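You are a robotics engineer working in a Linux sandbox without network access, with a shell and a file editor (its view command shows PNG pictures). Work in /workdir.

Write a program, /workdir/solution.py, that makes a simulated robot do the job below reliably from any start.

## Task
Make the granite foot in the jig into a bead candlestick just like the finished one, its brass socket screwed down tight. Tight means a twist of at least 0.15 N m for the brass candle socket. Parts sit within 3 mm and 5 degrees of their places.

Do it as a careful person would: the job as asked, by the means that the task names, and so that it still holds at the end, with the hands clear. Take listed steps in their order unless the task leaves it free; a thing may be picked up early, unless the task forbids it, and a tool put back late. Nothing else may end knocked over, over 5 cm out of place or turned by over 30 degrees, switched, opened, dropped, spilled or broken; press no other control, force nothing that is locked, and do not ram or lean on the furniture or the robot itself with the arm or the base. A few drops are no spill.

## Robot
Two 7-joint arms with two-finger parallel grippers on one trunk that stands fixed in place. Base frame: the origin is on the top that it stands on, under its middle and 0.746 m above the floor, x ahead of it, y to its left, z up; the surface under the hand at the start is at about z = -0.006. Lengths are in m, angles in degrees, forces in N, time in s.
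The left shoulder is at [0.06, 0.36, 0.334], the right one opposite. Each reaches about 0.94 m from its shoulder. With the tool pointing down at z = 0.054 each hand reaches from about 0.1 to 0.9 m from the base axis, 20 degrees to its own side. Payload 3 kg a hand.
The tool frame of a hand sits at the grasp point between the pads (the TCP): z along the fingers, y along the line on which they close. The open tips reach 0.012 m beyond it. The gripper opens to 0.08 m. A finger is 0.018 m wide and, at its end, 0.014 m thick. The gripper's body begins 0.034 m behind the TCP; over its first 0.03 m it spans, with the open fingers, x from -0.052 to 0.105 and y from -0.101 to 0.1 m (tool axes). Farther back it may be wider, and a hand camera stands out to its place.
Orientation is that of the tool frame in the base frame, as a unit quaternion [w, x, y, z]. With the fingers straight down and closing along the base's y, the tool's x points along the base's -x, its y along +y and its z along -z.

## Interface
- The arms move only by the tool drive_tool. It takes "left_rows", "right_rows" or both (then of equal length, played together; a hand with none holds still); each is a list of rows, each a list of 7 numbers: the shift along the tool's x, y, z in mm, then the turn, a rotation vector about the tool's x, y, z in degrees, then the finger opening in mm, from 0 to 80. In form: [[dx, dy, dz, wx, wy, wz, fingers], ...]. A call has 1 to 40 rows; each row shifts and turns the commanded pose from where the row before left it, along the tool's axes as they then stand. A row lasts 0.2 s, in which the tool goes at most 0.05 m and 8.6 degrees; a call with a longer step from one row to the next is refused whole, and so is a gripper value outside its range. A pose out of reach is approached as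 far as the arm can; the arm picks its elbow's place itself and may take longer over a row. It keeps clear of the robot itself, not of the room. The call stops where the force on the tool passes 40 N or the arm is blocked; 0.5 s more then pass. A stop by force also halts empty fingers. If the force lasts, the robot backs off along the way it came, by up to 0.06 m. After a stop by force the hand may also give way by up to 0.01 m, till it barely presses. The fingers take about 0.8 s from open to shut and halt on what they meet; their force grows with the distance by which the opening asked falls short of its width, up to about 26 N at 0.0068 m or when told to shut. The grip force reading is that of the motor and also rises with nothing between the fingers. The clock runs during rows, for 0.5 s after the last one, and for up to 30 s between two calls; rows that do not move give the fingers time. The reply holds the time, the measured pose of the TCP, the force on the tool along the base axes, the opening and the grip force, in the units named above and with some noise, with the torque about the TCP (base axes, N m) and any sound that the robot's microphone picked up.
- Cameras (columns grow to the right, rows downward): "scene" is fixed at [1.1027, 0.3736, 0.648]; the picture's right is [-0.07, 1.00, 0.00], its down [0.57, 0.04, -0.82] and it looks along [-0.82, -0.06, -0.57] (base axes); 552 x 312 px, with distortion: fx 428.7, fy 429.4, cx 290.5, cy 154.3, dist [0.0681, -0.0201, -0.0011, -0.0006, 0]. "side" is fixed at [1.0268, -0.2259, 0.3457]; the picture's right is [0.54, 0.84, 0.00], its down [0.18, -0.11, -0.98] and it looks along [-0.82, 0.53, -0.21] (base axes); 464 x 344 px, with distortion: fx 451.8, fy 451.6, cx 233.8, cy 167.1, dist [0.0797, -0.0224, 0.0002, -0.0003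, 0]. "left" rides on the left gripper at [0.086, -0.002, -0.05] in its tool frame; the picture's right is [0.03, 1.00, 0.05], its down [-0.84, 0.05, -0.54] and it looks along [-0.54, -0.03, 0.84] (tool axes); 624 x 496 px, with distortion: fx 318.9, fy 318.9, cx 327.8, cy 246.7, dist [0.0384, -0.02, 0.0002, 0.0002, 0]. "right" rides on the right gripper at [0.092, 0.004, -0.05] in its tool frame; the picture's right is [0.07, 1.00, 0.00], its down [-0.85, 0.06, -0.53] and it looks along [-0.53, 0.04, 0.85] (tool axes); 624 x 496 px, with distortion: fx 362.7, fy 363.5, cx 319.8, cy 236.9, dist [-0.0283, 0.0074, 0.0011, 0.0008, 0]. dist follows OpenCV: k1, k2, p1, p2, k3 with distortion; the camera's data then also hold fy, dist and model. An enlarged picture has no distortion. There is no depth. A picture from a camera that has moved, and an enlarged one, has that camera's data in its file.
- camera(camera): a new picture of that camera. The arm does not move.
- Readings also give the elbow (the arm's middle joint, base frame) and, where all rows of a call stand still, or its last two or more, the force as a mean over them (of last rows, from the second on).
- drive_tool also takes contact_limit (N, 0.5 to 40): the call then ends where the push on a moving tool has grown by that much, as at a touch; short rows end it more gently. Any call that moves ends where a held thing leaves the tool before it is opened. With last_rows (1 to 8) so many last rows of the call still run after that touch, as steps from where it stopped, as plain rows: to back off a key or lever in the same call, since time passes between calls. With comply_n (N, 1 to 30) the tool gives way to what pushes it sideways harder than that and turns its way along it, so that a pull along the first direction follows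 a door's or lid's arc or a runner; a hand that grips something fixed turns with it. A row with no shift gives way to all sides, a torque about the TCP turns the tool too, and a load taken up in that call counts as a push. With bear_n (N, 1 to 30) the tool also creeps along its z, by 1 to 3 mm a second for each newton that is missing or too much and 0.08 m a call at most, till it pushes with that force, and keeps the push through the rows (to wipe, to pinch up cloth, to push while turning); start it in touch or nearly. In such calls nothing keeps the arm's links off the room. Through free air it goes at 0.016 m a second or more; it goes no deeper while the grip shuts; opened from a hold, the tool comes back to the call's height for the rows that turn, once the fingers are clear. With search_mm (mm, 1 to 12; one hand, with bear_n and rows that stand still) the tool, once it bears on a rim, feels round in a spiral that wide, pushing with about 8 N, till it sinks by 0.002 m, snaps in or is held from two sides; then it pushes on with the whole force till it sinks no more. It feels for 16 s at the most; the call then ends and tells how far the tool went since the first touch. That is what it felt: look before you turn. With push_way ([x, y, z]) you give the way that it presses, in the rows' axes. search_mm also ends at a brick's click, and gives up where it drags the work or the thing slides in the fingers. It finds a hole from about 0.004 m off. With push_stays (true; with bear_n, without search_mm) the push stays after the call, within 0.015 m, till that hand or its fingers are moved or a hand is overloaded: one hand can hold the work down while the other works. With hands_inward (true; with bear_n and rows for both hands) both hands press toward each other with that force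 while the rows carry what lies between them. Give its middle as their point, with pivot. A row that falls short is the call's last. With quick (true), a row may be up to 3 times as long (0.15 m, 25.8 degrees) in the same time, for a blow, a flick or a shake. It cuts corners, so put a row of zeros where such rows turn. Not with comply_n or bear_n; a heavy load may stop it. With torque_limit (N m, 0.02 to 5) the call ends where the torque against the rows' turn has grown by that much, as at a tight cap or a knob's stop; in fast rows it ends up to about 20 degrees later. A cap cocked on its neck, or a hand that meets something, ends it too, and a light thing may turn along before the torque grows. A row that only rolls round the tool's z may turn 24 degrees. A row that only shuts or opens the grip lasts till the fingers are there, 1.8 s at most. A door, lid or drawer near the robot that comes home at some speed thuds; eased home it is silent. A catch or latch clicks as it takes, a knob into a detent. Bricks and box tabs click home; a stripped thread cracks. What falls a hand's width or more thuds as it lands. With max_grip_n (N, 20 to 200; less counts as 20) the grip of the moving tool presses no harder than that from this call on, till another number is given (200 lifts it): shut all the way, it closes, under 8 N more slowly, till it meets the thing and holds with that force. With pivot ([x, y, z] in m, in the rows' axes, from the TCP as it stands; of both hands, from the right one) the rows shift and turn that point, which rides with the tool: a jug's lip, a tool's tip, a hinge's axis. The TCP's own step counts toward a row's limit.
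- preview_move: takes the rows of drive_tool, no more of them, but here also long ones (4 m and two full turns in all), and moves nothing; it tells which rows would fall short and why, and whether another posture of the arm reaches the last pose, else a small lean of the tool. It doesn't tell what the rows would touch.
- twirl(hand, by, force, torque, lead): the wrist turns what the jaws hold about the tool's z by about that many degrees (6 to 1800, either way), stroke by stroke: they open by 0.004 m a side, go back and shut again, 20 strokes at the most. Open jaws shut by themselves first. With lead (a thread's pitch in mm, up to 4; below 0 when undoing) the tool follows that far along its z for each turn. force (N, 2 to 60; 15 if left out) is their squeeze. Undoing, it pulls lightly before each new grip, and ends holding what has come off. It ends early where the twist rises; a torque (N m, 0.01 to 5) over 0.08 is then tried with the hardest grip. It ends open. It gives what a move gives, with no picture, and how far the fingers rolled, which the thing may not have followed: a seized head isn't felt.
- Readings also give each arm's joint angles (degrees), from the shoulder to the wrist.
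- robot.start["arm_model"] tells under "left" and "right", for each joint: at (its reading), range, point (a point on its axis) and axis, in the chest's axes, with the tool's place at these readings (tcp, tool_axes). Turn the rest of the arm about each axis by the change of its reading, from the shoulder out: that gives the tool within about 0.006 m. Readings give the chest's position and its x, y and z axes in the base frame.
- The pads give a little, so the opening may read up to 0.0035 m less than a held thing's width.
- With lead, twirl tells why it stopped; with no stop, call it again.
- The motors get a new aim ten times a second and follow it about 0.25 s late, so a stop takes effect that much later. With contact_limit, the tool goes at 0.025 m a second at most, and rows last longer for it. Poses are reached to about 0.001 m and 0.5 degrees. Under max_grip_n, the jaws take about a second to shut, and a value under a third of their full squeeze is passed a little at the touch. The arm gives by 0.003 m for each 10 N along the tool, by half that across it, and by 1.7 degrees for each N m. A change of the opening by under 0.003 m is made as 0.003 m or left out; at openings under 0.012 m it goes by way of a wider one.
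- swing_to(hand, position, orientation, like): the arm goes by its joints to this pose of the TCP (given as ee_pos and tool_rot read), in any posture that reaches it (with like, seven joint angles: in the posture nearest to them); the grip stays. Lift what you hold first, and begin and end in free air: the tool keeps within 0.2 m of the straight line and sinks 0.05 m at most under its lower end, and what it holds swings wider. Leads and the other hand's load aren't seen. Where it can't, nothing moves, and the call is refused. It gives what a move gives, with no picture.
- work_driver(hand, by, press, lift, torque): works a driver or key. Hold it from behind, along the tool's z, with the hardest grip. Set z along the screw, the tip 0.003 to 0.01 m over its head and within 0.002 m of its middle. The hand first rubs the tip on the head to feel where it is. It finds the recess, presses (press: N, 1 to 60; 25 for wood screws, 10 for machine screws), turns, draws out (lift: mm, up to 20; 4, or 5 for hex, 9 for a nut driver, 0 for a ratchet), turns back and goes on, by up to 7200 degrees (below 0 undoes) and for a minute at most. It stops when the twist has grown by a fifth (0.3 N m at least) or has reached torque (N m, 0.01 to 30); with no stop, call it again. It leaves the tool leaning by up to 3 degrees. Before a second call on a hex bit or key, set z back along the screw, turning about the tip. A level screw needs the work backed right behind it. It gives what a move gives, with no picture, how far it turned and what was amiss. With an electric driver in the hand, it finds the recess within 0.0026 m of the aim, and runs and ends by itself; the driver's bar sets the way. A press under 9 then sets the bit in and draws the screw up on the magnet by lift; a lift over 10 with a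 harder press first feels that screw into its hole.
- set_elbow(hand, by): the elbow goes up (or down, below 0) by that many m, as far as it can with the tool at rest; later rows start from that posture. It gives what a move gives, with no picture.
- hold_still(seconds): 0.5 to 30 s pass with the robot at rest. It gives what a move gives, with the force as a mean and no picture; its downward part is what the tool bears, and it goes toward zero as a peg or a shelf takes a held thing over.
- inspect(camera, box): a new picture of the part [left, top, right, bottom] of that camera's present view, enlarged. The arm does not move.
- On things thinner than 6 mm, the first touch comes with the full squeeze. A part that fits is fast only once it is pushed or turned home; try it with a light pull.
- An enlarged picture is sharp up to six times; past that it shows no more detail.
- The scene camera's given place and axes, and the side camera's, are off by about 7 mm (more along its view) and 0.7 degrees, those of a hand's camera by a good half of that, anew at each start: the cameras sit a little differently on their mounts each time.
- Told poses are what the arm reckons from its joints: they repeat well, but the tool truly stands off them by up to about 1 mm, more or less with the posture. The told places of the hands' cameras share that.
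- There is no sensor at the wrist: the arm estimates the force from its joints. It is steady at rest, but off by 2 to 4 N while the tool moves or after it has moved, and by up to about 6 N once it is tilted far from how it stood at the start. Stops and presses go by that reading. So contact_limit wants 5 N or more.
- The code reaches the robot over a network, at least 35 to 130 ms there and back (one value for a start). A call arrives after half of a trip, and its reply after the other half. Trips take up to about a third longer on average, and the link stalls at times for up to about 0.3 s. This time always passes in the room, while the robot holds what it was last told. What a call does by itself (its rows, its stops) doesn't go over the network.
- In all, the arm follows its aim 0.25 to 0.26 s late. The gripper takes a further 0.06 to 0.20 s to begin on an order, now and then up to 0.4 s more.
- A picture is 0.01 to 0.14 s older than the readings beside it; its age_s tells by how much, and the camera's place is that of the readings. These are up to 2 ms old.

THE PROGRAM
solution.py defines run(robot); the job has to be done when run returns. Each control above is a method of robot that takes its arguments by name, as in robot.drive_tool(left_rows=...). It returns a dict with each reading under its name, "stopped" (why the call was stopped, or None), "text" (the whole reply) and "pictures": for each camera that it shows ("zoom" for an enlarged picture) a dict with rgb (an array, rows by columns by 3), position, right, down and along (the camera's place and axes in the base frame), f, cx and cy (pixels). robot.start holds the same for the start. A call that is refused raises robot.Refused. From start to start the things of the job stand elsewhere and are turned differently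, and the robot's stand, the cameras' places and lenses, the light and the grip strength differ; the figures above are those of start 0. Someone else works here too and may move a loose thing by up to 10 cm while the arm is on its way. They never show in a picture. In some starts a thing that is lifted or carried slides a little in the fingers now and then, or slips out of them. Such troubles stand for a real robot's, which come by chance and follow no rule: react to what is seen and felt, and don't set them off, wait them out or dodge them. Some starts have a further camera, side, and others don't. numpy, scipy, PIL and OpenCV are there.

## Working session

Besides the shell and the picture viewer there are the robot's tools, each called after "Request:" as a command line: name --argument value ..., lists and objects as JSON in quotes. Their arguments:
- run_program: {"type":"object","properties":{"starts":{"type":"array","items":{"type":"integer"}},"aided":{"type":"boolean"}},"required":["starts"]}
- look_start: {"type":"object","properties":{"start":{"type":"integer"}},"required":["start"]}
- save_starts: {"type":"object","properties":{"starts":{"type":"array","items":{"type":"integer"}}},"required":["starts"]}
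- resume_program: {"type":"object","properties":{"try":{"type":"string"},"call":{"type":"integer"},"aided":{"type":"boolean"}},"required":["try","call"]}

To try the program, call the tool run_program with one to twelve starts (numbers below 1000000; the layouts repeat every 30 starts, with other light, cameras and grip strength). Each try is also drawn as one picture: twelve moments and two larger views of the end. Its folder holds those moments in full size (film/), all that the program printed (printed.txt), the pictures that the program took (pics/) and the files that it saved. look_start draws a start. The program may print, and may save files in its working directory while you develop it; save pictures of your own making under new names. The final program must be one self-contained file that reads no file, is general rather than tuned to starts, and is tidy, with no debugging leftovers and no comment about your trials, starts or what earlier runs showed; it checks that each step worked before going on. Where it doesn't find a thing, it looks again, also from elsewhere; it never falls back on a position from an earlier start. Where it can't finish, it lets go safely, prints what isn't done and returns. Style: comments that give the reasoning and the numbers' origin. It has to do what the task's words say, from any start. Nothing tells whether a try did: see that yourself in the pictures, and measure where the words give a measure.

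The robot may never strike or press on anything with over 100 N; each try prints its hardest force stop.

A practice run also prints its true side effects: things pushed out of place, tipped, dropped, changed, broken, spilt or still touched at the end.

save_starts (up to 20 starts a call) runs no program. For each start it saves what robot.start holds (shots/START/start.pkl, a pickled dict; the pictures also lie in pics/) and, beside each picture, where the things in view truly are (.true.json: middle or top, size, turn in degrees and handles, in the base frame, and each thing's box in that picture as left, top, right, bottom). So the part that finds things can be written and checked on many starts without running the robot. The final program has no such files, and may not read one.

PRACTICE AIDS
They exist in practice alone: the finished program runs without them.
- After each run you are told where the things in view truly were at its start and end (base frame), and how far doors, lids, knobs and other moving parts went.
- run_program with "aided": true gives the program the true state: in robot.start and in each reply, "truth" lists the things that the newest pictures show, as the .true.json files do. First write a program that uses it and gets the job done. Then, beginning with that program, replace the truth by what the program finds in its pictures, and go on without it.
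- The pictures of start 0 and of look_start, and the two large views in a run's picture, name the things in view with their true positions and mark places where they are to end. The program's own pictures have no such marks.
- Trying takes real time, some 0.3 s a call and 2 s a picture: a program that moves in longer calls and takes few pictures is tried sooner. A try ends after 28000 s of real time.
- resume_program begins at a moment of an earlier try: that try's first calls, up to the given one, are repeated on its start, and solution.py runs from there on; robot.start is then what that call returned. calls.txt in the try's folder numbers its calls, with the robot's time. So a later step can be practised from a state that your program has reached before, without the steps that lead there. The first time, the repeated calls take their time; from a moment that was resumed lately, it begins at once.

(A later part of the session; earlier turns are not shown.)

```bash
cd /workdir && cat src/20_vision.py src/30_shapes.py
```

```text
# ---------------------------------------------------------------------------
# Pictures and edge fitting
# ---------------------------------------------------------------------------

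class View:
    """One picture with its camera. The rows of axes are right, down and along."""

    def __init__(self, picture, mount_error=(0,) * 6):
        self.rgb = np.ascontiguousarray(picture["rgb"], np.uint8)
        self.told_eye = np.array(picture["position"], float)
        self.told_axes = Rotation.from_matrix([picture["right"], picture["down"], picture["along"]]).as_matrix()
        self.correct(np.array(mount_error, float))
        self.focal = np.array([picture["f"], picture.get("fy") or picture["f"]], float)
        self.middle = np.array([picture["cx"], picture["cy"]], float)
        dist = picture.get("dist")
        self.dist = np.zeros(5) if dist is None else np.array(dist, float)
        self.size = np.array(self.rgb.shape[1::-1])
        self.covered = np.zeros(self.rgb.shape[:2], np.uint8)
        self._edges = {}

    def correct(self, mount_error):
        """mount_error is a shift and a rotation vector, both in the camera's told axes."""
        self.eye = self.told_eye + mount_error[:3] @ self.told_axes
        self.axes = Rotation.from_rotvec(mount_error[3:]).as_matrix().T @ self.told_axes

    def _distort(self, xy):
        k1, k2, p1, p2, k3 = self.dist
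        x, y = xy[..., 0], xy[..., 1]
        r2 = np.minimum(x * x + y * y, 2.0)     # the polynomial folds back far outside the picture
        gain = 1 + r2 * (k1 + r2 * (k2 + r2 * k3))
        return np.stack([x * gain + 2 * p1 * x * y + p2 * (r2 + 2 * x * x),
                         y * gain + p1 * (r2 + 2 * y * y) + 2 * p2 * x * y], -1)

    def project(self, points):
        local = (np.asarray(points, float) - self.eye) @ self.axes.T
        xy = local[..., :2] / np.maximum(local[..., 2:], 1e-4)
        return (self._distort(xy) if self.dist.any() else xy) * self.focal + self.middle

    def rays(self, pixels):
        seen = (np.asarray(pixels, float) - self.middle) / self.focal
        xy = seen.copy()
        for _ in range(6):
            xy += seen - self._distort(xy)
        return unit(np.concatenate([xy, np.ones_like(xy[..., :1])], -1) @ self.axes)

    def on_level(self, pixels, z):
        """Where the rays through these pixels meet the horizontal plane at height z."""
        rays = self.rays(pixels)
        return self.eye + rays * ((z - self.eye[2]) / np.minimum(rays[..., 2:], -1e-3))

    def holds(self, pixels, border=2):
        return np.all((pixels >= border) & (pixels <= self.size - 1 - border), -1)

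    def cover(self, corners):
        """Mark what a convex thing in front of the camera hides."""
        hull = cv2.convexHull(np.clip(self.project(corners), -9000, 9000).astype(np.int32))
        cv2.fillConvexPoly(self.covered, hull, 1)

    def shows(self, points):
        pixels = self.project(points)
        return self.holds(pixels) & (sample(self.covered, pixels) == 0)

    def pixels_per_metre(self, point):
        return self.focal[0] / max((np.asarray(point) - self.eye) @ self.axes[2], 1e-3)

    def colours(self, points):
        return sample(self.rgb, self.project(points)).astype(float)

    def edges(self, blur):
        """Per pixel: cosine and sine of twice the edge normal's angle, and the edge's strength.
        Doubling the angle drops the edge's sign, which depends on light and background."""
        if blur not in self._edges:
            # The square root evens out contrast between shade and sunlight.
            image = cv2.GaussianBlur(np.sqrt(self.rgb.astype(np.float32) + 12), (0, 0), blur)
            gx = cv2.Scharr(image, -1, 1, 0) * (blur / 32)
            gy = cv2.Scharr(image, -1, 0, 1) * (blur / 32)
            c, s = (gx * gx - gy * gy).sum(2), 2 * (gx * gy).sum(2)
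            power = np.hypot(c, s) + 1e-9
            self._edges[blur] = np.dstack([c / power, s / power, np.sqrt(power)])
        return self._edges[blur]


FAINT_EDGE = 0.12       # strength of a step of about four grey levels, a little over the grain


def sample(image, pixels):
    """Bilinear samples of an image at pixel places of any shape."""
    flat = np.asarray(pixels, np.float32).reshape(-1, 2)
    padded = np.resize(flat, (len(flat) // 1024 + 1, 1024, 2))     # remap wants a modest 2-D map
    values = cv2.remap(image, padded, None, cv2.INTER_LINEAR)
    return values.reshape(-1, *image.shape[2:])[:len(flat)].reshape(*pixels.shape[:-1], *image.shape[2:])


def outline_in(view, points, tangents):
    """Pixels and picture normals of model edges."""
    pixels = view.project(points)
    along = unit(view.project(points + 1e-4 * tangents) - pixels)
    return pixels, along[..., ::-1] * [1, -1]


def alignment(view, pixels, normals, blur):
    """How well the picture's edges run along the model's (-1 to 1), and their strength."""
    found = sample(view.edges(blur), pixels)
    nx, ny = normals[..., 0], normals[..., 1]
    return found[..., 0] * (nx * nx - ny * ny) + found[..., 1] * 2 * nx * ny, found[..., 2]


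def agreement(view, pixels, normals, blur):
    """Support for each point of an outline: near 1 on the real thing, about 0 on clutter or a bare top."""
    aligned, strength = alignment(view, pixels, normals, blur)
    return aligned ** 3 * strength ** 2 / (strength ** 2 + FAINT_EDGE ** 2)


def by_sector(pixels, values):
    """Means of values along an outline, for each sixth of the way round it."""
    if len(pixels) < 12:
        return []
    sectors = np.arctan2(*(pixels - pixels.mean(0)).T) // (np.pi / 3)
    return [values[..., sectors == sector].mean(-1) for sector in np.unique(sectors) if (sectors == sector).sum() > 2]


def all_round(sectors, floor):
    """Their geometric mean: one strong edge, or a match in one picture of two, then counts for little."""
    return np.exp(np.log(np.maximum(sectors, 0) + floor).mean(0)) - floor


def nearest_edges(view, pixels, normals, reach):
    """Offset along each normal to the like-running edges within about reach pixels,
    and a weight (0 to 1) that says how surely there is one."""
    blur = 1.0 if reach < 3 else 1.6
    step = max(0.5, reach / 8)
    offsets = np.arange(-2.5 * reach - step, 2.5 * reach + 1.5 * step, step)
    places = pixels[:, None] + offsets[:, None] * normals[:, None]
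    aligned, strength = alignment(view, places, normals[:, None], blur)
    before, here, after = strength[:, :-2], strength[:, 1:-1], strength[:, 2:]
    peak = (here > before) & (here >= after) & view.holds(places[:, 1:-1])
    at = offsets[1:-1] + step * np.clip(0.5 * (after - before) / (2 * here - before - after + 1e-9), -0.5, 0.5)
    weight = (peak * np.maximum(aligned[:, 1:-1], 0) ** 4 * here ** 2 / (here ** 2 + FAINT_EDGE ** 2)
              * np.exp(-0.5 * (at / reach) ** 2))
    share = weight ** 2
    return (share * at).sum(1) / (share.sum(1) + 1e-12), weight.max(1)


def fit_edges(views, model, place, spread, reaches):
    """Pull a model's edges onto those of the pictures (Gauss-Newton with a narrowing search).

    model(x, view) gives the visible edge points and tangents in the model's own frame and
    place(x, points, view) puts them into the room. The parameters x start at zero, with spread as
    their prior standard deviation. reaches are the search widths in metres, one per round.
    Returns x and the share of the outline that was found."""
    spread = np.asarray(spread, float)
    x, found = np.zeros(len(spread)), 0.0
    for reach in reaches:
        normal_matrix, pull, sectors = np.eye(len(x)), -x / spread, []
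        for view in views:
            own, tangents = model(x, view)
            if len(own) == 0:
                continue
            points = place(x, own, view)
            pixels, normals = outline_in(view, points, place(x, own + tangents, view) - points)
            width = max(0.9, reach * view.pixels_per_metre(points.mean(0)))
            offset, weight = nearest_edges(view, pixels, normals, width)
            slopes = np.column_stack([
                ((view.project(place(x + nudge, own, view)) - pixels) * normals).sum(1) / 0.01
                for nudge in np.diag(spread * 0.01)])
            trust = weight / (0.7 * width) ** 2
            normal_matrix += slopes.T @ (slopes * trust[:, None])
            pull += slopes.T @ (offset * trust)
            sectors += by_sector(pixels, weight)
        if not sectors:
            return x, 0.0
        x, found = x + spread * np.linalg.solve(normal_matrix, pull), all_round(sectors, 0.02)
    return x, found


def narrowing(first, last):
    """Search widths that shrink by about a third per round, with a repeat at the end."""
    rounds = max(2, int(np.log(first / last) / np.log(1.45)) + 2)
    return [*np.geomspace(first, last, rounds), last]




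def common_features(first, second):
    """Pixels in two pictures from above that show the same small marks."""
    sift = cv2.SIFT_create(600, contrastThreshold=0.02)
    keys, descriptions = zip(*(sift.detectAndCompute(view.rgb, None) for view in (first, second)))
    if not all(keys):
        return np.zeros((2, 0, 2))
    matches = cv2.BFMatcher(crossCheck=True).match(*descriptions)
    pixels = np.array([[keys[0][m.queryIdx].pt for m in matches], [keys[1][m.trainIdx].pt for m in matches]])
    return pixels[:, np.linalg.norm(first.on_level(pixels[0], 0) - second.on_level(pixels[1], 0), axis=1) < 0.04]


# ---------------------------------------------------------------------------
# The parts, as bodies of revolution
# ---------------------------------------------------------------------------

class Shape:
    """A turned part. Its profile is a list of (radius, height) in mm that runs from the bore
    outward along the underside, up the outside and back in along the top."""

    CELL = 0.1 * MM

    def __init__(self, profile):
        self.profile = np.array(profile, float) * MM
        self.radius, self.height = self.profile.max(0)
        self.runs = np.diff(self.profile, axis=0)
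        self.normals = unit(self.runs[:, ::-1] * [1, -1])
        cells = np.round(self.profile / self.CELL).astype(np.int32) + [0, 2]
        filled = cv2.fillPoly(np.zeros(cells.max(0)[::-1] + 3, np.uint8), [cells], 1)
        self.solid = cv2.erode(filled, np.ones((5, 5), np.uint8))   # so that a grazing ray counts as free

    def stretched(self, factor):
        return Shape(self.profile / MM * [1, factor])

    def visible(self, points, eye):
        steps = np.linspace(0.07, 1, 40)[:, None] ** 2 * 2.5 * max(self.radius, 0.01)
        path = points[:, None] + steps * unit(eye - points)[:, None]
        cells = np.stack([path[..., 2] / self.CELL + 2.5, np.hypot(path[..., 0], path[..., 1]) / self.CELL + 0.5], -1)
        rows, columns = np.clip(cells.astype(int), 0, np.array(self.solid.shape) - 1).T
        return ~self.solid[rows, columns].any(0)

    def edges(self, eye):
        """Points and tangents of the outline and the sharp rims as seen from eye (own frame)."""
        points, tangents, spacing = [], [], min(1.2 * MM, self.radius / 7)
        for (r, z), before, after in zip(self.profile[1:-1], self.normals, self.normals[1:]):
            angles = np.linspace(0, 2 * np.pi, int(2 * np.pi * r / spacing) + 8, endpoint=False)
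            out = np.column_stack([np.cos(angles), np.sin(angles), 0 * angles])
            to_eye = np.column_stack([out @ eye - r, np.full(len(out), eye[2] - z)])
            faces = to_eye @ before > 0, to_eye @ after > 0
            shown = faces[0] | faces[1] if before @ after < 0.82 else faces[0] ^ faces[1]
            points.append(out[shown] * r + z * UP)
            tangents.append(out[shown][:, [1, 0, 2]] * [-1, 1, 0])
        for (r, z), run, normal in zip(self.profile, self.runs, self.normals):
            grazing = (normal[0] * r - normal[1] * (eye[2] - z)) / (normal[0] * np.hypot(*eye[:2]) + 1e-12)
            count = round(np.linalg.norm(run) / spacing)
            for side in (-1, 1) if abs(grazing) < 1 and count else ():
                angle = np.arctan2(eye[1], eye[0]) + side * np.arccos(grazing)
                plane = np.array([[np.cos(angle), np.sin(angle), 0], UP])
                points.append(([r, z] + (np.arange(count)[:, None] + 0.5) / count * run) @ plane)
                tangents.append(np.tile(unit(run) @ plane, (count, 1)))
        points, tangents = np.concatenate(points), np.concatenate(tangents)
        seen = np.flatnonzero(self.visible(points, eye))
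        # Rims seen edge-on pile up on one line, which must not count several times.
        cells = np.floor(unit(points[seen] - eye) @ frame_about(eye)[:, :2] * np.linalg.norm(eye) / (0.8 * spacing))
        seen = seen[np.sort(np.unique(cells @ [1, 1e4], return_index=True)[1])]
        return points[seen], tangents[seen]

    def surface(self, eye, spacing=2.5 * MM):
        """Points spread over the part of the surface that faces eye."""
        points = []
        for start, run, normal in zip(self.profile, self.runs, self.normals):
            count = round(np.linalg.norm(run) / spacing)
            for r, z in start + (np.arange(count)[:, None] + 0.5) / max(count, 1) * run:
                angles = np.arange(0, 2 * np.pi, spacing / r)
                out = np.column_stack([np.cos(angles), np.sin(angles), 0 * angles])
                ring = out * r + z * UP
                points.append(ring[((out * normal[0] + UP * normal[1]) * unit(eye - ring)).sum(1) > 0.45])
        points = np.concatenate(points)
        return points[self.visible(points, eye)]


def bored(outside):
    """A bead's profile from its outside; every bead has the same countersunk bore."""
    height = outside[-1][1]
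    return [(2.9, height / 2), (2.9, 0.9), (3.8, 0), *outside, (3.8, height), (2.9, height - 0.9), (2.9, height / 2)]


def mirrored(lower_half):
    return bored(lower_half + [(r, 2 * lower_half[-1][1] - z) for r, z in lower_half[-2::-1]])


# Outlines traced from close pictures. A set of parts may be some percent larger or smaller.
BARREL = mirrored([(10.5, 0), (13, 2.1), (14.6, 7.2), (15, 13)])
BALL = mirrored([(8.8, 0), (11, 1.1), (12.7, 2.7), (14.3, 5.6), (15.7, 10.3), (16, 14.5)])
SHAPES = {name: Shape(profile) for name, profile in {
    "teal": BARREL,
    "purple": BARREL,
    "red": BALL,
    "green": BALL,
    "yellow": mirrored([(6.4, 0), (13.4, 8), (13.9, 11)]),
    "blue": bored([(6.9, 0), (11.4, 6.2), (13.1, 10.5), (14.4, 17), (14.3, 20.5), (12.8, 22)]),
    "pan": [(2.9, 2), (2.9, 1), (3.8, 0), (10, 0), (19, 2), (26.4, 6.1), (27.8, 11), (26.7, 11), (24.7, 7.6), (19, 4.2),
            (10, 3), (2.9, 3), (2.9, 2)],
    "socket": [(0, 9), (2.4, 9), (2.6, 0.9), (3.6, 0), (8, 0), (8, 1.8), (6, 5), (6.4, 9), (11, 12.8),
               (14, 19), (14.1, 33.9), (14.5, 34.9), (14.5, 37), (11, 37), (11, 18), (0, 18)],
    "cream": mirrored([(7.8, 0), (10.8, 2.3), (12.2, 5.7), (12.6, 10)]),
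}.items()}
BEADS = [name for name in SHAPES if name not in ("pan", "socket")]
RIB_DEPTH = {"cream": 0.5 * MM}     # its outline wavers by this much round the profile
SAME_BOTH_WAYS = [name for name in BEADS if name != "blue"]

# The foot is a granite slab with a brass collar and a rod. In the jig it stands on a plate, between cleats.
SLAB_HALF, SLAB_HEIGHT = 36 * MM, 20.5 * MM
PLATE_HALF, PLATE_HEIGHT = 70 * MM, 9 * MM
CLEAT_REACH = 52 * MM
PAN_LEVEL = 146 * MM        # over the slab's underside, where the rod's thread begins
COLLAR = Shape([(0, 0), (15, 0), (15, 1.2), (10, 3.4), (10, 6.3), (0, 6.3)])
POST = Shape([*COLLAR.profile[:-1] / MM, (2.5, 6.3), (2.5, 134.9), (1.5, 136.8), (0, 136.8)])
THREAD = Shape([(0, 0), (2.45, 0), (2.45, 10.1), (1.5, 12), (0, 12)])
CROWN = Shape(np.vstack([SHAPES["pan"].profile[2:11] / MM, SHAPES["socket"].profile[4:] / MM + [0, 3]]))


@dataclass
class Body:
    """A shape somewhere: middle is half way up its axis, and axis points from its bottom to its top."""
    name: str
    shape: Shape
    middle: np.ndarray
    axis: np.ndarray
    scale: float

    @property
    def radius(self):
        return self.shape.radius * self.scale

    @property
    def height(self):
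        return self.shape.height * self.scale

    def at(self, share):
        """The point on the axis at this share of the height."""
        return self.middle + (share - 0.5) * self.height * self.axis

    def placed(self, own):
        return self.at(0) + self.scale * own @ frame_about(self.axis).T

    def own(self, point):
        return (point - self.at(0)) @ frame_about(self.axis) / self.scale

    def surface(self, view):
        points = self.placed(self.shape.surface(self.own(view.eye)))
        return points[view.shows(points)]

    def moved(self, position, rotation):
        """The body, given in a frame with this pose, as it stands outside that frame."""
        return replace(self, middle=position + rotation @ self.middle, axis=rotation @ self.axis)

    def within(self, position, rotation):
        return self.moved(-position @ rotation, rotation.T)

    def outline(self, view):
        points, tangents = self.shape.edges(self.own(view.eye))
        return self.placed(points), tangents @ frame_about(self.axis).T


def fit_body(views, body, reach, shift=(5, 5, 5), lean=0.0, grow=0.0):
    """Fit a body to pictures. shift (mm), lean (degrees) and grow are the doubts about its place,
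    axis and scale. Returns the fitted body and the share of its outline that was found."""
    frame = frame_about(body.axis)

    def pose(x):
        rotation = frame @ Rotation.from_rotvec([*x[3:5], 0]).as_matrix()
        return body.middle + x[:3], rotation, body.scale + x[5]

    def model(x, view):
        middle, rotation, scale = pose(x)
        points, tangents = body.shape.edges((view.eye - middle) @ rotation / scale + centre)
        shown = view.shows(place(x, points, view))
        return points[shown], tangents[shown]

    def place(x, own, view):
        middle, rotation, scale = pose(x)
        slip = x[6:].reshape(-1, 2)[views.index(view)] @ view.axes[:2]
        return middle + scale * (own - centre) @ rotation.T + slip

    centre = body.shape.height / 2 * UP
    slips = [0.3 * MM * (len(views) > 1)] * (2 * len(views))    # the arm's errors differ from view to view
    spread = np.r_[np.multiply(shift, MM), np.radians([lean, lean]), grow, slips] + 1e-8
    x, found = fit_edges(views, model, place, spread, narrowing(reach, RIB_DEPTH.get(body.name, 0.1 * MM)))
    middle, rotation, scale = pose(x)
    return replace(body, middle=middle, axis=rotation[:, 2], scale=scale), found


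def support(views, outline, shifts, step):
    """Agreement (0 to 1) of an outline with the pictures at each of many shifts, step apart."""
    sectors, in_sight = [], 0.0
    for view in views:
        points, tangents = outline(view)
        shown = view.shows(points)
        if shown.any():
            some = np.flatnonzero(shown)[::shown.sum() // 150 + 1]
            pixels, normals = outline_in(view, points[some], tangents[some])
            blur = 2.0 ** np.round(np.log2(np.clip(0.3 * step * view.pixels_per_metre(points.mean(0)), 1, 8)))
            sectors += by_sector(pixels, agreement(view, view.project(points[some] + shifts[:, None]), normals, blur))
            in_sight += shown.mean()
    # A mostly hidden outline proves little.
    return all_round(sectors, 0.1) * min(in_sight / 0.6, 1) if sectors else np.zeros(len(shifts))


SEEN, SURE = 0.22, 0.38     # shares of an outline found: chance gives about 0.1, a clear view 0.5 and more


def shifts_within(step, sideways, upward=0.0):
    return grid_points(*[np.arange(-round(r / step), round(r / step) + 1) * step for r in (sideways, sideways, upward)])


def matches(views, guesses, step, shifts):
    """Slide each guessed body about. Yields the agreement and the body for each distinct match, best first."""
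    scores = np.array([support(views, body.outline, shifts, step) for body in guesses])
    while scores.max() > -1:
        guess, shift = np.unravel_index(scores.argmax(), scores.shape)
        yield scores.max(), replace(guesses[guess], middle=guesses[guess].middle + shifts[shift])
        scores[guess, np.linalg.norm(shifts - shifts[shift], axis=1) < 2.5 * step] = -1


def locate(views, guesses, step, shifts, tries=4, **doubts):
    """Fit the few best matches: only the true one has much of its outline found to within a pixel."""
    fits = [fit_body(views, body, step, **doubts)
            for _, body in itertools.islice(matches(views, guesses, step, shifts), tries)]
    return max(fits, key=lambda fit: fit[1])
```

```bash
cd /workdir && cat src/35_find.py; cat build.sh dev/full.py dev/debug.py dev/tr.py; sed -n 28,42p src/50_bench.py
```

```text
# ---------------------------------------------------------------------------
# Recognising things
# ---------------------------------------------------------------------------

# Ranges of hue (degrees) and saturation, wide enough for lamplight and daylight alike.
COLOURS = {"teal": (143, 198, 0.3, 1), "green": (75, 135, 0.3, 1), "blue": (210, 258, 0.18, 1),
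           "purple": (262, 330, 0.25, 1), "red": (345, 375, 0.5, 1), "yellow": (33, 63, 0.6, 1),
           "cream": (10, 75, 0, 0.55), "pan": (10, 75, 0, 0.48), "socket": (18, 56, 0.38, 1)}
# How a part can come to rest, as its axis' angle over the horizontal.
REST_ANGLES = {"yellow": (90, 41, 0), "blue": (90, 14, -90), "pan": (90, -90), "socket": (90, 0, -90)}


def colour_likeness(name, rgb):
    hsv = cv2.cvtColor(np.float32(rgb).reshape(1, -1, 3) / 255, cv2.COLOR_RGB2HSV).reshape(np.shape(rgb))
    hue, saturation = hsv[..., 0], hsv[..., 1]
    first, last, palest, fullest = COLOURS[name]
    off_hue = np.abs((hue - (first + last) / 2 + 180) % 360 - 180) - (last - first) / 2
    off_hue = np.maximum(off_hue, 0) * np.clip(saturation / 0.1 - 1, 0, 1)      # white has no hue
    off_saturation = np.maximum(np.maximum(palest - saturation, saturation - fullest), 0)
    glare = np.sort(rgb)[..., 1] > 250       # in full sun any colour can burn out
    return np.maximum(np.exp(-(off_hue / 7) ** 2 - (off_saturation / 0.09) ** 2), 0.4 * glare)


def colour_match(views, body):
    colours = np.vstack([view.colours(body.surface(view)) for view in views])
    return colour_likeness(body.name, colours).mean() if len(colours) else 0.0


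def peaks(score, least, spacing):
    """Pixels and values of the local maxima over least, best first."""
    rows, columns = np.nonzero((score == ndimage.maximum_filter(score, int(spacing) * 2 + 1)) & (score > least))
    order = np.argsort(-score[rows, columns])
    return np.column_stack([columns, rows])[order], score[rows, columns][order]


def well_apart(scored, distance):
    """Of entries that begin with a score and a place, the best at each place."""
    kept = []
    for entry in sorted(scored, key=lambda entry: -entry[0]):
        if all(apart(entry[1], other[1]) > distance for other in kept):
            kept.append(entry)
    return kept


def pixels_per_mm(view):
    return view.pixels_per_metre(view.on_level(view.size / 2, 0.0)) * MM


def blurred(image, sigma):
    return cv2.GaussianBlur(np.float32(image), (0, 0), sigma, borderType=cv2.BORDER_CONSTANT)


def granite_places(views):
    """Where slabs of speckled stone may be, likeliest first. Little else has strong edges
    in all directions within a few mm, all over a patch as wide as a foot."""
    found = []
    for view in views:
        mm = pixels_per_mm(view)
        gy, gx = np.gradient(blurred(np.log(view.rgb.min(2) + 20.0), 0.5 * mm) * mm)
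        xx, yy, xy = (blurred(product, 2.5 * mm) for product in (gx * gx, gy * gy, gx * gy))
        weaker = np.sqrt(np.abs(xx + yy - np.hypot(xx - yy, 2 * xy)) / 2)
        pixels, shares = peaks(blurred((weaker > 0.07) & (view.covered == 0), 25 * mm), 0.3, 40 * mm)
        found += zip(shares, view.on_level(pixels, SLAB_HEIGHT))
    return [place for _, place in well_apart(found, 0.08)]


def roundness(view, radius):
    """How well the edges at about this distance from each pixel run round it."""
    mm = pixels_per_mm(view)
    half = int((radius / MM + 7) * mm)
    y, x = np.mgrid[-half:half + 1, -half:half + 1]
    ring = np.exp(-0.5 * ((np.hypot(x, y) / mm - radius / MM) / 2.2) ** 2)
    ring = ring / ring.sum() * np.exp(2j * np.arctan2(y, x))
    cosine, sine, strength = cv2.split(view.edges(1.0))
    weight = strength ** 2 / (strength ** 2 + FAINT_EDGE ** 2) * (view.covered == 0)

    def round_ring(image, kernel):
        return cv2.filter2D(image * weight, -1, kernel, borderType=cv2.BORDER_CONSTANT)

    # A straight edge that grazes the ring scores too, so what all runs one way is taken off.
    one_way = np.hypot(round_ring(cosine, np.abs(ring)), round_ring(sine, np.abs(ring)))
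    return round_ring(cosine, ring.real) + round_ring(sine, ring.imag) - 0.5 * one_way


def likely_pixels(view, name, scale):
    """The few places in a picture from above that are roundish and coloured like a part."""
    mm, radius = pixels_per_mm(view), SHAPES[name].radius * scale
    colour = blurred(colour_likeness(name, view.rgb), 0.4 * radius / MM * mm)
    return peaks(roundness(view, radius) * colour, 0.03, 12 * mm)[0][:4]


def resting_poses(name, scale, view, pixel, level, yaw_step):
    """The ways a part may lie on a surface at this level so as to show at this pixel."""
    shape = SHAPES[name]
    for angle in np.radians(REST_ANGLES.get(name, (90, 0))):
        above = scale * ((shape.profile - [0, shape.height / 2]) @ [np.cos(angle), -np.sin(angle)]).max()
        span = 1 if np.cos(angle) < 0.1 else 180 if angle == 0 and name in SAME_BOTH_WAYS else 360
        for yaw in range(0, span, yaw_step):
            yield Body(name, shape, view.on_level(pixel, level + above),
                       heading(yaw) * np.cos(angle) + UP * np.sin(angle), scale)


def square_outline(middle, half, yaw):
    along = np.repeat([heading(yaw + more) for more in range(0, 360, 90)], 15, 0)
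    return middle + half * (np.cross(along, UP) + np.tile(np.linspace(-0.9, 0.9, 15), 4)[:, None] * along), along


def locate_post(low, high, base, doubt):
    """The collar near base in the low pictures, then the threaded tip over it in the high ones.
    The polished rod between them is no use: its highlights are stronger than its outline."""
    collars = [Body("collar", COLLAR, base, UP, scale) for scale in (0.95, 1.04)]
    collar, collar_found = locate(low, collars, 1.3 * MM, shifts_within(1.3 * MM, doubt, 0.013), 8, grow=0.04)
    thread = Body("thread", THREAD, collar.at(0) + (POST.height - THREAD.height / 2) * collar.scale * UP, UP, collar.scale)
    thread, thread_found = locate(high, [thread], 0.5 * MM, shifts_within(0.5 * MM, 3 * MM, 4 * MM), 8, grow=0.02)
    scale = (thread.at(1)[2] - collar.at(0)[2]) / POST.height
    return Body("post", POST, (thread.at(1) + collar.at(0)) / 2, UP, scale), min(collar_found, thread_found)


def read_beads(views, crown, level):
    """The beads of a finished candlestick that stands at this level, from the bottom up: of all
    the orders that fill the space under its pan, the one whose colours and outlines fit best."""
    tallness = (crown.at(0)[2] - level) / PAN_LEVEL
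    shapes = {name: SHAPES[name].stretched(tallness / crown.scale) for name in BEADS}

    def rate(bead):
        colours = []
        for view in views:
            points = bead.surface(view)
            flank = np.abs(points[:, 2] - bead.middle[2]) < 0.3 * bead.height
            colours += list(view.colours(points[flank & crown.shape.visible(crown.own(points), crown.own(view.eye))]))
        colour = colour_likeness(bead.name, colours).mean() if colours else 0.0
        return colour / 2 + support(views, bead.outline, shifts_within(MM, MM, MM), MM).max(), colour, bead

    @cache
    def rated(name, top_mm):
        middle = at_height(crown.middle, level + tallness * (top_mm * MM - SHAPES[name].height / 2))
        return max((rate(Body(name, shapes[name], middle, way_up * UP, crown.scale))
                    for way_up in ((1,) if name in SAME_BOTH_WAYS else (1, -1))), key=lambda rating: rating[0])

    orders = []
    for names in itertools.chain(*(itertools.permutations(BEADS, count) for count in (4, 5, 6))):
        tops = SLAB_HEIGHT + COLLAR.height + np.cumsum([SHAPES[name].height for name in names])
        if abs(tops[-1] - PAN_LEVEL) < 5 * MM:
            scores, colours, beads = zip(*(rated(name, round(top / MM)) for name, top in zip(names, tops)))
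            orders.append((np.mean(scores), min(colours), beads))
    (runner_up, _, _), (best, colour, beads) = sorted(orders, key=lambda order: order[0])[-2:]
    if colour < 0.2 or best < runner_up + 0.03:
        raise Setback("not every bead of the candlestick is clear")
    return beads
#!/bin/bash
cd /workdir
if [ -z "$1" ]; then cat src/*.py > solution.py; else cat src/*.py dev/debug.py dev/$1.py > solution.py; fi
python -c "import solution" && (python -m pyflakes solution.py 2>/dev/null | head -20; wc -l solution.py)
after(Bench,'measure_foot',lambda r,s:tr('foot scale %.3f table %.4f yaw %d'%(s.scale,s.table,s.jig_yaw),NOWTR.get('foot')))
after(Bench,'read_candlestick',lambda r,s,*a:tr('sample',[b.name+'+-'[int(b.axis[2]<0)] for b in r]))
after(Bench,'scan',lambda r,s,*a:tr('scan',r[0]))
after(Bench,'note_clutter',lambda r,s,*a:tr('clutter',len(s.clutter)))
after(Builder,'add',lambda r,s,n:tr('== added',n))
after(globals(),'colour_match',lambda r,v,b:callers(1,3)=='scan' or tr('   colour',b.name,'%.2f'%r))
_run=run
def run(robot):
    t0=time.time()
    try: _run(spy(robot))
    except Exception: traceback.print_exc()
    dump(); print('real',round(time.time()-t0),'cpu',round(time.process_time()),now())
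TRIES=5

# ---- dev only
import pickle, time, traceback, functools, sys
LOG=[]; TR={}; DBG={}; TRACE=[]; FITS=[]; NOWTR={}
np.set_printoptions(suppress=True,linewidth=200)
def _kind(n): return {'enamel':'pan','brass':'socket','granite':'foot','finished':'sample','sample':'sign'}.get(n.split()[0],n.split()[0]) if any(w in n for w in ('clay bead','drip pan','candle','granite foot','sample sign')) else n
def callers(n=2,skip=2):
    f=sys._getframe(skip); names=[]
    while f:
        if f.f_code.co_name not in ('enlarged','close_up','<listcomp>','<genexpr>','wrapped','run','<module>','_run','<lambda>','inspect','keep') and f.f_code.co_filename.endswith('solution.py'): names.append(f.f_code.co_name)
        f=f.f_back
    return '<'.join(names[:n])
def _truth(rep):
    for t in rep.get('truth') or []: NOWTR[_kind(t['name'])]=t; TR.setdefault(t['name'],t)
def spy(robot):
    def keep(hand,rep):
        _truth(rep)
        p=dict(list(rep['pictures'].values())[0]); p['rgb']=cv2.imencode('.png',p['rgb'],[cv2.IMWRITE_PNG_COMPRESSION,1])[1] if not JPG else cv2.imencode('.jpg',p['rgb'],[cv2.IMWRITE_JPEG_QUALITY,95,cv2.IMWRITE_JPEG_SAMPLING_FACTOR,cv2.IMWRITE_JPEG_SAMPLING_FACTOR_444])[1]
        rig=DBG.get('rig'); rd=rig.reading if rig else robot.start
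        LOG.append(dict(tag=callers(),pic=p,hand=hand,err=rig.mount_error[hand].copy() if rig else None,t=rd['t'],
            truth=dict(NOWTR),reading={k:v for k,v in rd.items() if k.startswith(HANDS)}))
        return rep
    _truth(robot.start)
    class R:
        def __getattr__(s,k): return getattr(robot,k)
        def camera(s,camera): return keep(camera,robot.camera(camera=camera))
        def inspect(s,camera,box): return keep(camera,robot.inspect(camera=camera,box=box))
    return R()
JPG=True
def after(owner,name,fn):
    old=getattr(owner,name) if isinstance(owner,type) else owner[name]
    @functools.wraps(old)
    def wrapped(*a,**k):
        r=old(*a,**k)
        try: fn(r,*a,**k)
        except Exception as e: TRACE.append('HOOK ERROR %s %r'%(name,e))
        return r
    setattr(owner,name,wrapped) if isinstance(owner,type) else owner.__setitem__(name,wrapped)
def now(): return '%d/%d'%(DBG['rig'].reading['t'] if 'rig' in DBG else 0,len(LOG))
def tr(*a): TRACE.append(now()+' '+' '.join(map(str,a)))
def mm(v): return (np.asarray(v)*1000).round(1)
def vs(b):
    t=NOWTR.get({'thread':'foot','post':'foot','collar':'foot','crown':'socket'}.get(b.name,b.name))
    if not t: return ''
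    if b.name in ('thread','post','sample','crown'): return 'err %s'%mm(b.at(1)-np.r_[t['centre'][:2],t['foot_top_z'][1]])
    return 'err %s'%mm(b.middle-t['centre'])
def bs(b): return '%s at %s axis %s s %.3f %s'%(b.name,mm(b.middle),b.axis.round(2),b.scale,vs(b))
after(Rig,'__init__',lambda r,s,*a:DBG.update(rig=s))
after(Bench,'__init__',lambda r,s,*a:DBG.update(bench=s))
after(Builder,'__init__',lambda r,s,*a:DBG.update(builder=s))
after(Rig,'enlarged',lambda r,*a:setattr(r,'idx',len(LOG)-1))
after(Rig,'calibrate',lambda r,s,h,*a:tr('cal',h,mm(s.mount_error[h])))
def _fit(r,views,*a,**k):
    b,f=r; FITS.append(([getattr(v,'idx',-1) for v in views],b.name,b.shape.profile,b.middle.copy(),b.axis.copy(),b.scale,f)); tr('fit',callers(2,3),FITS[-1][0],'found %.2f'%f,bs(b))
after(globals(),'fit_body',_fit)
def _call(r,s,control,**k):
    _truth(s.reading); DBG['n']=DBG.get('n',0)+1
    h=k.get('hand') or next((h for h in HANDS if h+'_rows' in k),'left')
    if r or s.reading.get('heard') or control=='twirl' or 'contact_limit' in k or 'max_grip_n' in k or 'bear_n' in k:
        tr(' ',control,callers(2,3),'at',mm(s.pose(h)[0]),'w %.1f'%(s.width(h)*1000),'g',s.reading[h+'_gripper_force'],'F',s.reading[h+'_wrist_force'],(r or '')[:70],s.reading.get('heard') or '',s.reading.get('fingers rolled') or '',(s.reading['strokes'],s.joints(h)[6]) if 'strokes' in s.reading else '')
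after(Rig,'call',_call)
def _go(o,s,opts,purpose):
    R=o.poses[-1][1]
    tr('went',purpose,o.hand,'cost %.1f'%o.cost,'tilt %.0f'%np.degrees(np.arctan2(R[2,0],-R[2,2])),o.detail if not isinstance(o.detail,Body) else '',o.joints.round())
after(Bench,'go',_go)
def _sb(s,m): Exception.__init__(s,m); tr('!!',callers(2,2),str(m)[:250])
Setback.__init__=_sb
def dump():
    pickle.dump(dict(log=LOG,truth=TR,fits=FITS),open('log.pkl','wb')); open('trace.txt','w').write('\n'.join(TRACE)+'\n')
import sys,glob,re
f=sorted(glob.glob(f'/workdir/runs/{sys.argv[1]}/trace.txt'))[-1]
out=[]
for l in open(f).read().splitlines():
    m=re.match(r'(\S+ fit \S+ \[.*?\]) found (\S+) (\S+)',l)
    if m:
        key=m[1]+m[3]
        if out and out[-1][0]==key:
            if float(m[2])>out[-1][1]: out[-1]=(key,float(m[2]),l)
            continue
        out.append((key,float(m[2]),l))
    else: out.append((None,0,l))
for _,_,l in out: print(re.sub(r'\s+',' ',l.replace('fit locate<','').replace('drive_tool ','').replace('-0.]','0]').replace('-0. ','0 ')).replace('[ ','[').replace(' ]',']')[:190])
        self.sample = None          # the pan and socket of the finished candlestick
        self.loose = {}             # parts on the table, as last seen
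        self.clutter = NO_BALLS     # other things near the part last looked for
        self.stack = []             # parts on the rod

    # Getting about

    def plate(self):
        return Block(self.post.middle, self.table + PLATE_HEIGHT * self.scale,
                     half=(PLATE_HALF * self.scale,) * 2, yaw=self.jig_yaw)

    def candlestick_blocks(self):
        if self.seen_radius < 0:
            return []
        foot, sample = self.post.at(0), self.sample
```

Request:
run_program --starts '[50,30,34,41]' --aided true

```text
start 50: the program ran to its end; ended at 670 s after 395 calls; force stops 0; side effects: none; picture: runs/020_start50/film.png
truly, at the start (base frame, m): teal clay bead middle [0.368, 0.123, 0.004], turned 103.0 degrees; cream clay bead middle [0.328, -0.12, 0.001], turned -61.0 degrees; red clay bead middle [0.201, -0.161, 0.006], turned -37.0 degrees; yellow clay bead middle [0.403, 0.057, 0.002], turned 47.0 degrees; blue clay bead middle [0.282, 0.206, 0.002], turned 173.0 degrees; enamel drip pan middle [0.428, -0.033, -0.003], turned 124.0 degrees; brass candle socket middle [0.478, -0.154, 0.006], turned -135.0 degrees; sample sign middle [0.549, 0.155, 0.01], turned -26.0 degrees; finished candlestick middle [0.561, -0.022, 0.078], turned -90.0 degrees; purple clay bead middle [0.301, 0.29, 0.004], turned -64.0 degrees; green clay bead middle [0.267, 0.14, 0.006], turned -141.0 degrees; granite foot middle [0.281, -0.013, 0.077], turned -92.0 degrees
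truly, at the end (base frame, m): teal clay bead middle [0.28, -0.013, 0.039], turned 110.0 degrees; cream clay bead middle [0.281, -0.013, 0.061], turned -14.0 degrees; red clay bead middle [0.281, -0.013, 0.085], turned -38.0 degrees; yellow clay bead middle [0.28, -0.013, 0.11], turned 62.0 degrees; blue clay bead middle [0.281, -0.013, 0.131], turned -172.0 degrees; enamel drip pan middle [0.281, -0.013, 0.147], turned 140.0 degrees; brass candle socket middle [0.281, -0.013, 0.163], turned -165.0 degrees
Stopped because not every bead of the candlestick is clear. Not done: the final check.
real 756 cpu 125 670/154

start 30: the program ran to its end; ended at 351 s after 265 calls; force stops 0; side effects: none; picture: runs/020_start30/film.png
truly, at the start (base frame, m): teal clay bead middle [0.192, 0.188, 0.008], turned 170.0 degrees; cream clay bead middle [0.317, 0.585, 0.004], turned 0.0 degrees; red clay bead middle [0.42, 0.464, 0.009], turned 79.0 degrees; yellow clay bead middle [0.409, 0.684, 0.006], turned 34.0 degrees; blue clay bead middle [0.455, 0.231, 0.006], turned 123.0 degrees; enamel drip pan middle [0.39, 0.615, 0.0], turned 54.0 degrees; brass candle socket middle [0.376, 0.386, 0.009], turned 82.0 degrees; finished candlestick middle [0.55, 0.485, 0.085], turned -102.0 degrees; granite foot middle [0.29, 0.421, 0.082], turned -91.0 degrees; sample sign middle [0.559, 0.644, 0.015], turned -76.0 degrees; letter o block middle [0.383, -0.135, 0.006], turned -86.0 degrees; green clay bead middle [0.22, 0.556, 0.009], turned -110.0 degrees; letter d block middle [0.475, -0.205, 0.006], turned -100.0 degrees; letter y block middle [0.308, -0.134, 0.006], turned -91.0 degrees; purple clay bead middle [0.253, 0.708, 0.008], turned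 -86.0 degrees; letter s block middle [0.377, -0.22, 0.007], turned -92.0 degrees
truly, at the end (base frame, m): teal clay bead middle [0.289, 0.42, 0.043], turned -131.0 degrees; cream clay bead middle [0.29, 0.421, 0.066], turned -60.0 degrees; red clay bead middle [0.291, 0.122, 0.009], turned -58.0 degrees; yellow clay bead middle [0.409, 0.684, 0.006], turned 34.0 degrees; blue clay bead middle [0.455, 0.231, 0.006], turned 123.0 degrees; enamel drip pan middle [0.39, 0.615, 0.0], turned 54.0 degrees; brass candle socket middle [0.376, 0.386, 0.009], turned 82.0 degrees
Setback: the red part has tipped in the fingers.
Setback: could not get into place to put the red part on the rod: no posture is clear.
Setback: could not get into place to put the red part on the rod: no posture is clear.
Setback: the red part has tipped in the fingers.
Stopped because the red part would not go on. Not done: red, yellow, blue, pan, socket, tightening.
real 343 cpu 85 350/131

start 34: the program ran to its end; ended at 641 s after 414 calls; force stops 0; side effects: none; picture: runs/020_start34/film.png
truly, at the start (base frame, m): teal clay bead middle [0.193, -0.091, 0.004], turned 70.0 degrees; cream clay bead middle [0.047, -0.078, 0.002], turned 180.0 degrees; red clay bead middle [0.243, -0.054, 0.006], turned 99.0 degrees; yellow clay bead middle [0.222, 0.048, 0.003], turned -118.0 degrees; blue clay bead middle [0.068, 0.199, 0.002], turned -21.0 degrees; enamel drip pan middle [-0.076, -0.122, -0.003], turned 123.0 degrees; brass candle socket middle [0.06, 0.075, 0.006], turned 72.0 degrees; letter e block middle [0.578, 0.346, 0.003], turned 51.0 degrees; letter y block middle [0.525, 0.399, 0.003], turned 44.0 degrees; letter d block middle [0.67,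 0.361, 0.004], turned 33.0 degrees; letter h block middle [0.575, 0.447, 0.003], turned 39.0 degrees; letter s block middle [0.522, 0.501, 0.007], turned -137.0 degrees; letter o block middle [0.468, 0.465, 0.003], turned 45.0 degrees; letter a block middle [0.645, 0.502, 0.004], turned 40.0 degrees; letter d block middle [0.581, 0.579, 0.004], turned -110.0 degrees; letter d block middle [0.451, 0.59, 0.004], turned 39.0 degrees
truly, at the end (base frame, m): teal clay bead middle [0.148, -0.008, 0.039], turned 91.0 degrees; cream clay bead middle [0.148, -0.008, 0.062], turned 149.0 degrees; red clay bead middle [0.147, -0.007, 0.086], turned 112.0 degrees; yellow clay bead middle [0.147, -0.008, 0.111], turned 168.0 degrees; blue clay bead middle [0.148, -0.008, 0.133], turned 24.0 degrees; enamel drip pan middle [-0.063, -0.099, -0.003], turned 108.0 degrees; brass candle socket middle [0.06, 0.075, 0.006], turned 72.0 degrees
Setback: the red part is no longer where it was seen.
Setback: could not get into place to put the pan part on the rod: swing_to was refused: it found no way there; nothing moved.
Setback: could not get into place to put the pan part on the rod: swing_to was refused: it found no way there; nothing moved.
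Setback: could not get into place to put the pan part on the rod: swing_to was refused: it found no way there; nothing moved.
Setback: the hand touched something on its way down to the pan part.
Stopped because the pan part would not go on. Not done: pan, socket, tightening.
real 589 cpu 164 641/136

start 41: the program ran to its end; ended at 278 s after 182 calls; force stops 0; side effects: none; picture: runs/020_start41/film.png
truly, at the start (base frame, m): teal clay bead middle [0.089, -0.067, 0.006], turned 65.0 degrees; cream clay bead middle [0.061, 0.064, 0.003], turned -180.0 degrees; red clay bead middle [0.04, -0.088, 0.008], turned 62.0 degrees; yellow clay bead middle [0.361, -0.195, 0.004], turned -118.0 degrees; blue clay bead middle [0.215, 0.095, 0.004], turned 171.0 degrees; enamel drip pan middle [0.251, 0.234, -0.001], turned -153.0 degrees; brass candle socket middle [0.446, 0.039, 0.007], turned -125.0 degrees; finished candlestick middle [0.543, 0.061, 0.089], turned -79.0 degrees; sample sign middle [0.395, 0.247, 0.013], turned -61.0 degrees; letter d block middle [0.486, -0.538, 0.005], turned -49.0 degrees; letter o block middle [0.42, -0.513, 0.011], turned 68.0 degrees
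truly, at the end (base frame, m): teal clay bead middle [0.223, 0.002, 0.041], turned 20.0 degrees; cream clay bead middle [0.061, 0.064, 0.003], turned -180.0 degrees; red clay bead middle [0.04, -0.088, 0.008], turned 62.0 degrees; yellow clay bead middle [0.361, -0.195, 0.004], turned -118.0 degrees; blue clay bead middle [0.215, 0.095, 0.004], turned 171.0 degrees; enamel drip pan middle [0.251, 0.234, -0.001], turned -153.0 degrees; brass candle socket middle [0.446, 0.039, 0.007], turned -125.0 degrees
Setback: could not get into place to grip the cream part: no posture is clear.
Setback: could not get into place to grip the cream part: no posture is clear.
Setback: could not get into place to grip the cream part: no posture is clear.
Setback: could not get into place to grip the cream part: no posture is clear.
Setback: could not get into place to grip the cream part: no posture is clear.
Stopped because the cream part would not go on. Not done: cream, red, yellow, blue, pan, socket, tightening.
real 337 cpu 134 278/114
```

```bash
cd /workdir && python dev/tr.py 020_start50 | tail -32; echo; python dev/tr.py 020_start30 | awk '/== added cream/{f=1} f' | head -70
```

```text
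441/145 feel<pick at [404.5 172.9 8.5] w 39.3 g 0.0 F [0.5, 0.0, 0.7] 
443/145 fingers<pick at [404.6 172.8 8.5] w 27.1 g 20.2 F [0.6, -0.1, 0.7] 
451/145 went put the socket part on the rod right cost 1.6 tilt 65 60 [59. 44. 1. 83. 0 119. 1.]
453/147 put_on_rod [145, 146] found 0.39 thread at [279.7 -13.4 147.2] axis [0 0. 1.] s 0.989 err [-0.3 -0.4 0.2]
453/148 look_at_held [147] found 0.45 socket at [341.4 32.1 167.2] axis [0 -0.01 1.] s 0.987 err [-0.6 0.1 -0.8]
459/148 feel<put_on_rod at [281.9 -10.6 174.6] w 27.1 g 20.1 F [-1.0, -0.4, 1.9] stopped in row 2 (right hand): the force on the tool changed by as muc 
460/148 fingers<release at [281.6 -11.9 174.4] w 39.1 g 0.1 F [-0.8, -0.3, 1.3] 
463/149 check_seat [148] found 0.54 socket at [279.8 -13.5 167.6] axis [0.01 0. 1.] s 0.977 err [-0.2 -0.5 0.6]
463/149 colour socket 0.95
463/149 == added socket
468/149 went screw the socket down right cost 5.6 tilt 0 150 [59. -14. -2. 152. -1. 43. -77.]
470/149 fingers<screw_down at [281. -13.1 228.3] w 36.1 g 0.0 F [-0.8, 0.1, 0.1] 
470/150 screw_down [149] found 0.48 socket at [280. -13.6 167.3] axis [0. 0. 1.] s 0.977 err [0 -0.6 0.3]
473/150 feel<screw_down at [279.3 -14.2 178.] w 36.1 g 0.1 F [-0.7, -0.2, 0.4] 
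481/150 twirl screw_down at [281.3 -14.1 177.6] w 43.9 g 0.1 F [-0.3, -0.4, 0.5] 150.0 (2, np.float64(68.4))
493/150 twirl screw_down at [281.2 -13.3 177.4] w 42.4 g 0.1 F [-0.1, 0.4, -0.5] 150.0 (2, np.float64(68.3))
504/150 twirl screw_down at [280.9 -13. 177.3] w 43.9 g 0.0 F [0.2, -1.1, 0.5] 150.0 (2, np.float64(68.0))
515/150 twirl screw_down at [281.6 -14.2 176.7] w 43.9 g 0.0 F [-1.1, -0.5, -0.5] 150.0 (2, np.float64(68.0))
526/150 twirl screw_down at [281. -13. 176.3] w 42.4 g 0.1 F [-0.5, -0.4, -1.0] 150.0 (2, np.float64(67.8))
538/150 twirl screw_down at [280.8 -12.9 176.4] w 43.9 g 0.2 F [0.6, -0.7, -0.6] 150.0 (2, np.float64(67.6))
549/150 twirl screw_down at [280.8 -13. 176.1] w 43.9 g 0.0 F [-0.2, -0.7, -0.8] 150.0 (2, np.float64(67.5))
560/150 twirl screw_down at [280.7 -13.2 175.3] w 42.4 g 0.1 F [-0.8, -0.1, 0.6] 150.0 (2, np.float64(67.3))
572/150 twirl screw_down at [280.9 -13.2 175.5] w 43.9 g 0.0 F [-0.4, -0.7, 1.0] 150.0 (2, np.float64(67.5))
583/150 twirl screw_down at [281.3 -13.2 174.3] w 44.1 g 0.0 F [-1.0, -0.7, -0.1] 150.0 (2, np.float64(67.1))
594/150 twirl screw_down at [280.3 -12.7 174.4] w 42.4 g 0.0 F [-0.7, -0.5, -0.2] 150.0 (2, np.float64(67.5))
605/150 twirl screw_down at [281.6 -13.1 173.4] w 43.9 g 0.1 F [-1.5, 0.4, 0.6] 150.0 (2, np.float64(66.7))
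617/150 twirl screw_down at [281.2 -12.8 173.1] w 43.9 g 0.0 F [-0.4, -0.3, -0.3] 150.0 (2, np.float64(67.3))
635/150 twirl screw_down at [281.4 -13.8 172.7] w 42.4 g 0.1 F [-0.2, -0.7, 0.4] the twist at the wrist rose to the torque asked for 47.0 (2, np.float64(-68.3))
650/150 twirl screw_down at [280.9 -12.4 173.3] w 43.5 g 0.0 F [-1.0, 0.0, -0.6] the twist at the wrist rose to the torque asked for 2.0 (2, np.float64(-63.1))
656/150 went look from the side right cost 0.5 tilt -12 165 [38. -8. 5. 141. 13. 55. -131.]
658/152 went look from the side right cost 0.6 tilt -12 225 [63. 4. -9. 125. 3. 63. -173.]
658/154 !! read_beads<check_whole not every bead of the candlestick is clear

267/111 == added cream
268/111 went look down left cost 0.3 tilt 33 330 [-7. -7. 7. 127. -15. 89. -26.]
268/115 colour red 0.99
268/115 colour red 0.33
268/115 colour red 1.00
268/115 colour red 0.39
268/115 colour red 0.97
268/115 colour red 0.97
268/115 colour red 0.68
268/116 confirm [115] found 0.74 red at [419.8 463.4 9.1] axis [0. 0 1.] s 0.986 err [-0.2 -0.6 0.1]
268/116 colour red 0.97
268/116 colour green 0.99
268/116 colour green 0.33
268/116 colour green 0.39
268/116 colour green 0.99
268/116 colour green 0.36
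268/116 colour green 0.54
268/116 colour green 0.33
268/116 colour yellow 0.92
268/116 colour yellow 0.66
268/116 colour yellow 0.91
268/116 colour yellow 0.78
268/116 colour yellow 0.96
268/116 colour yellow 0.92
268/116 colour yellow 0.70
268/116 colour yellow 0.65
268/116 colour yellow 0.99
268/116 colour yellow 0.68
268/116 colour yellow 0.56
268/116 colour yellow 0.44
268/116 colour yellow 0.57
268/116 colour yellow 0.37
268/116 colour yellow 0.36
268/116 colour yellow 0.38
268/116 colour blue 0.34
268/116 colour blue 0.84
268/116 colour blue 0.36
268/116 colour pan 0.90
268/116 colour pan 0.94
268/116 colour pan 1.00
268/116 colour pan 0.62
268/116 colour pan 1.00
268/116 colour pan 0.73
268/116 colour pan 0.70
268/116 colour pan 0.71
268/116 colour pan 1.00
268/116 colour pan 0.57
268/116 colour pan 0.78
268/116 colour pan 0.50
268/116 colour pan 0.86
268/116 colour pan 0.79
268/116 colour pan 0.81
268/116 colour pan 0.95
268/116 colour socket 1.00
268/116 colour socket 0.86
268/116 colour socket 1.00
268/116 colour socket 0.99
268/116 colour socket 1.00
268/116 colour socket 1.00
268/116 colour socket 1.00
268/116 colour socket 1.00
268/116 colour socket 1.00
268/116 colour socket 1.00
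268/116 colour socket 0.58
268/116 colour socket 1.00
268/116 colour socket 1.00
268/116 colour socket 1.00
268/116 colour socket 1.00
268/116 colour socket 1.00
268/116 scan True
```

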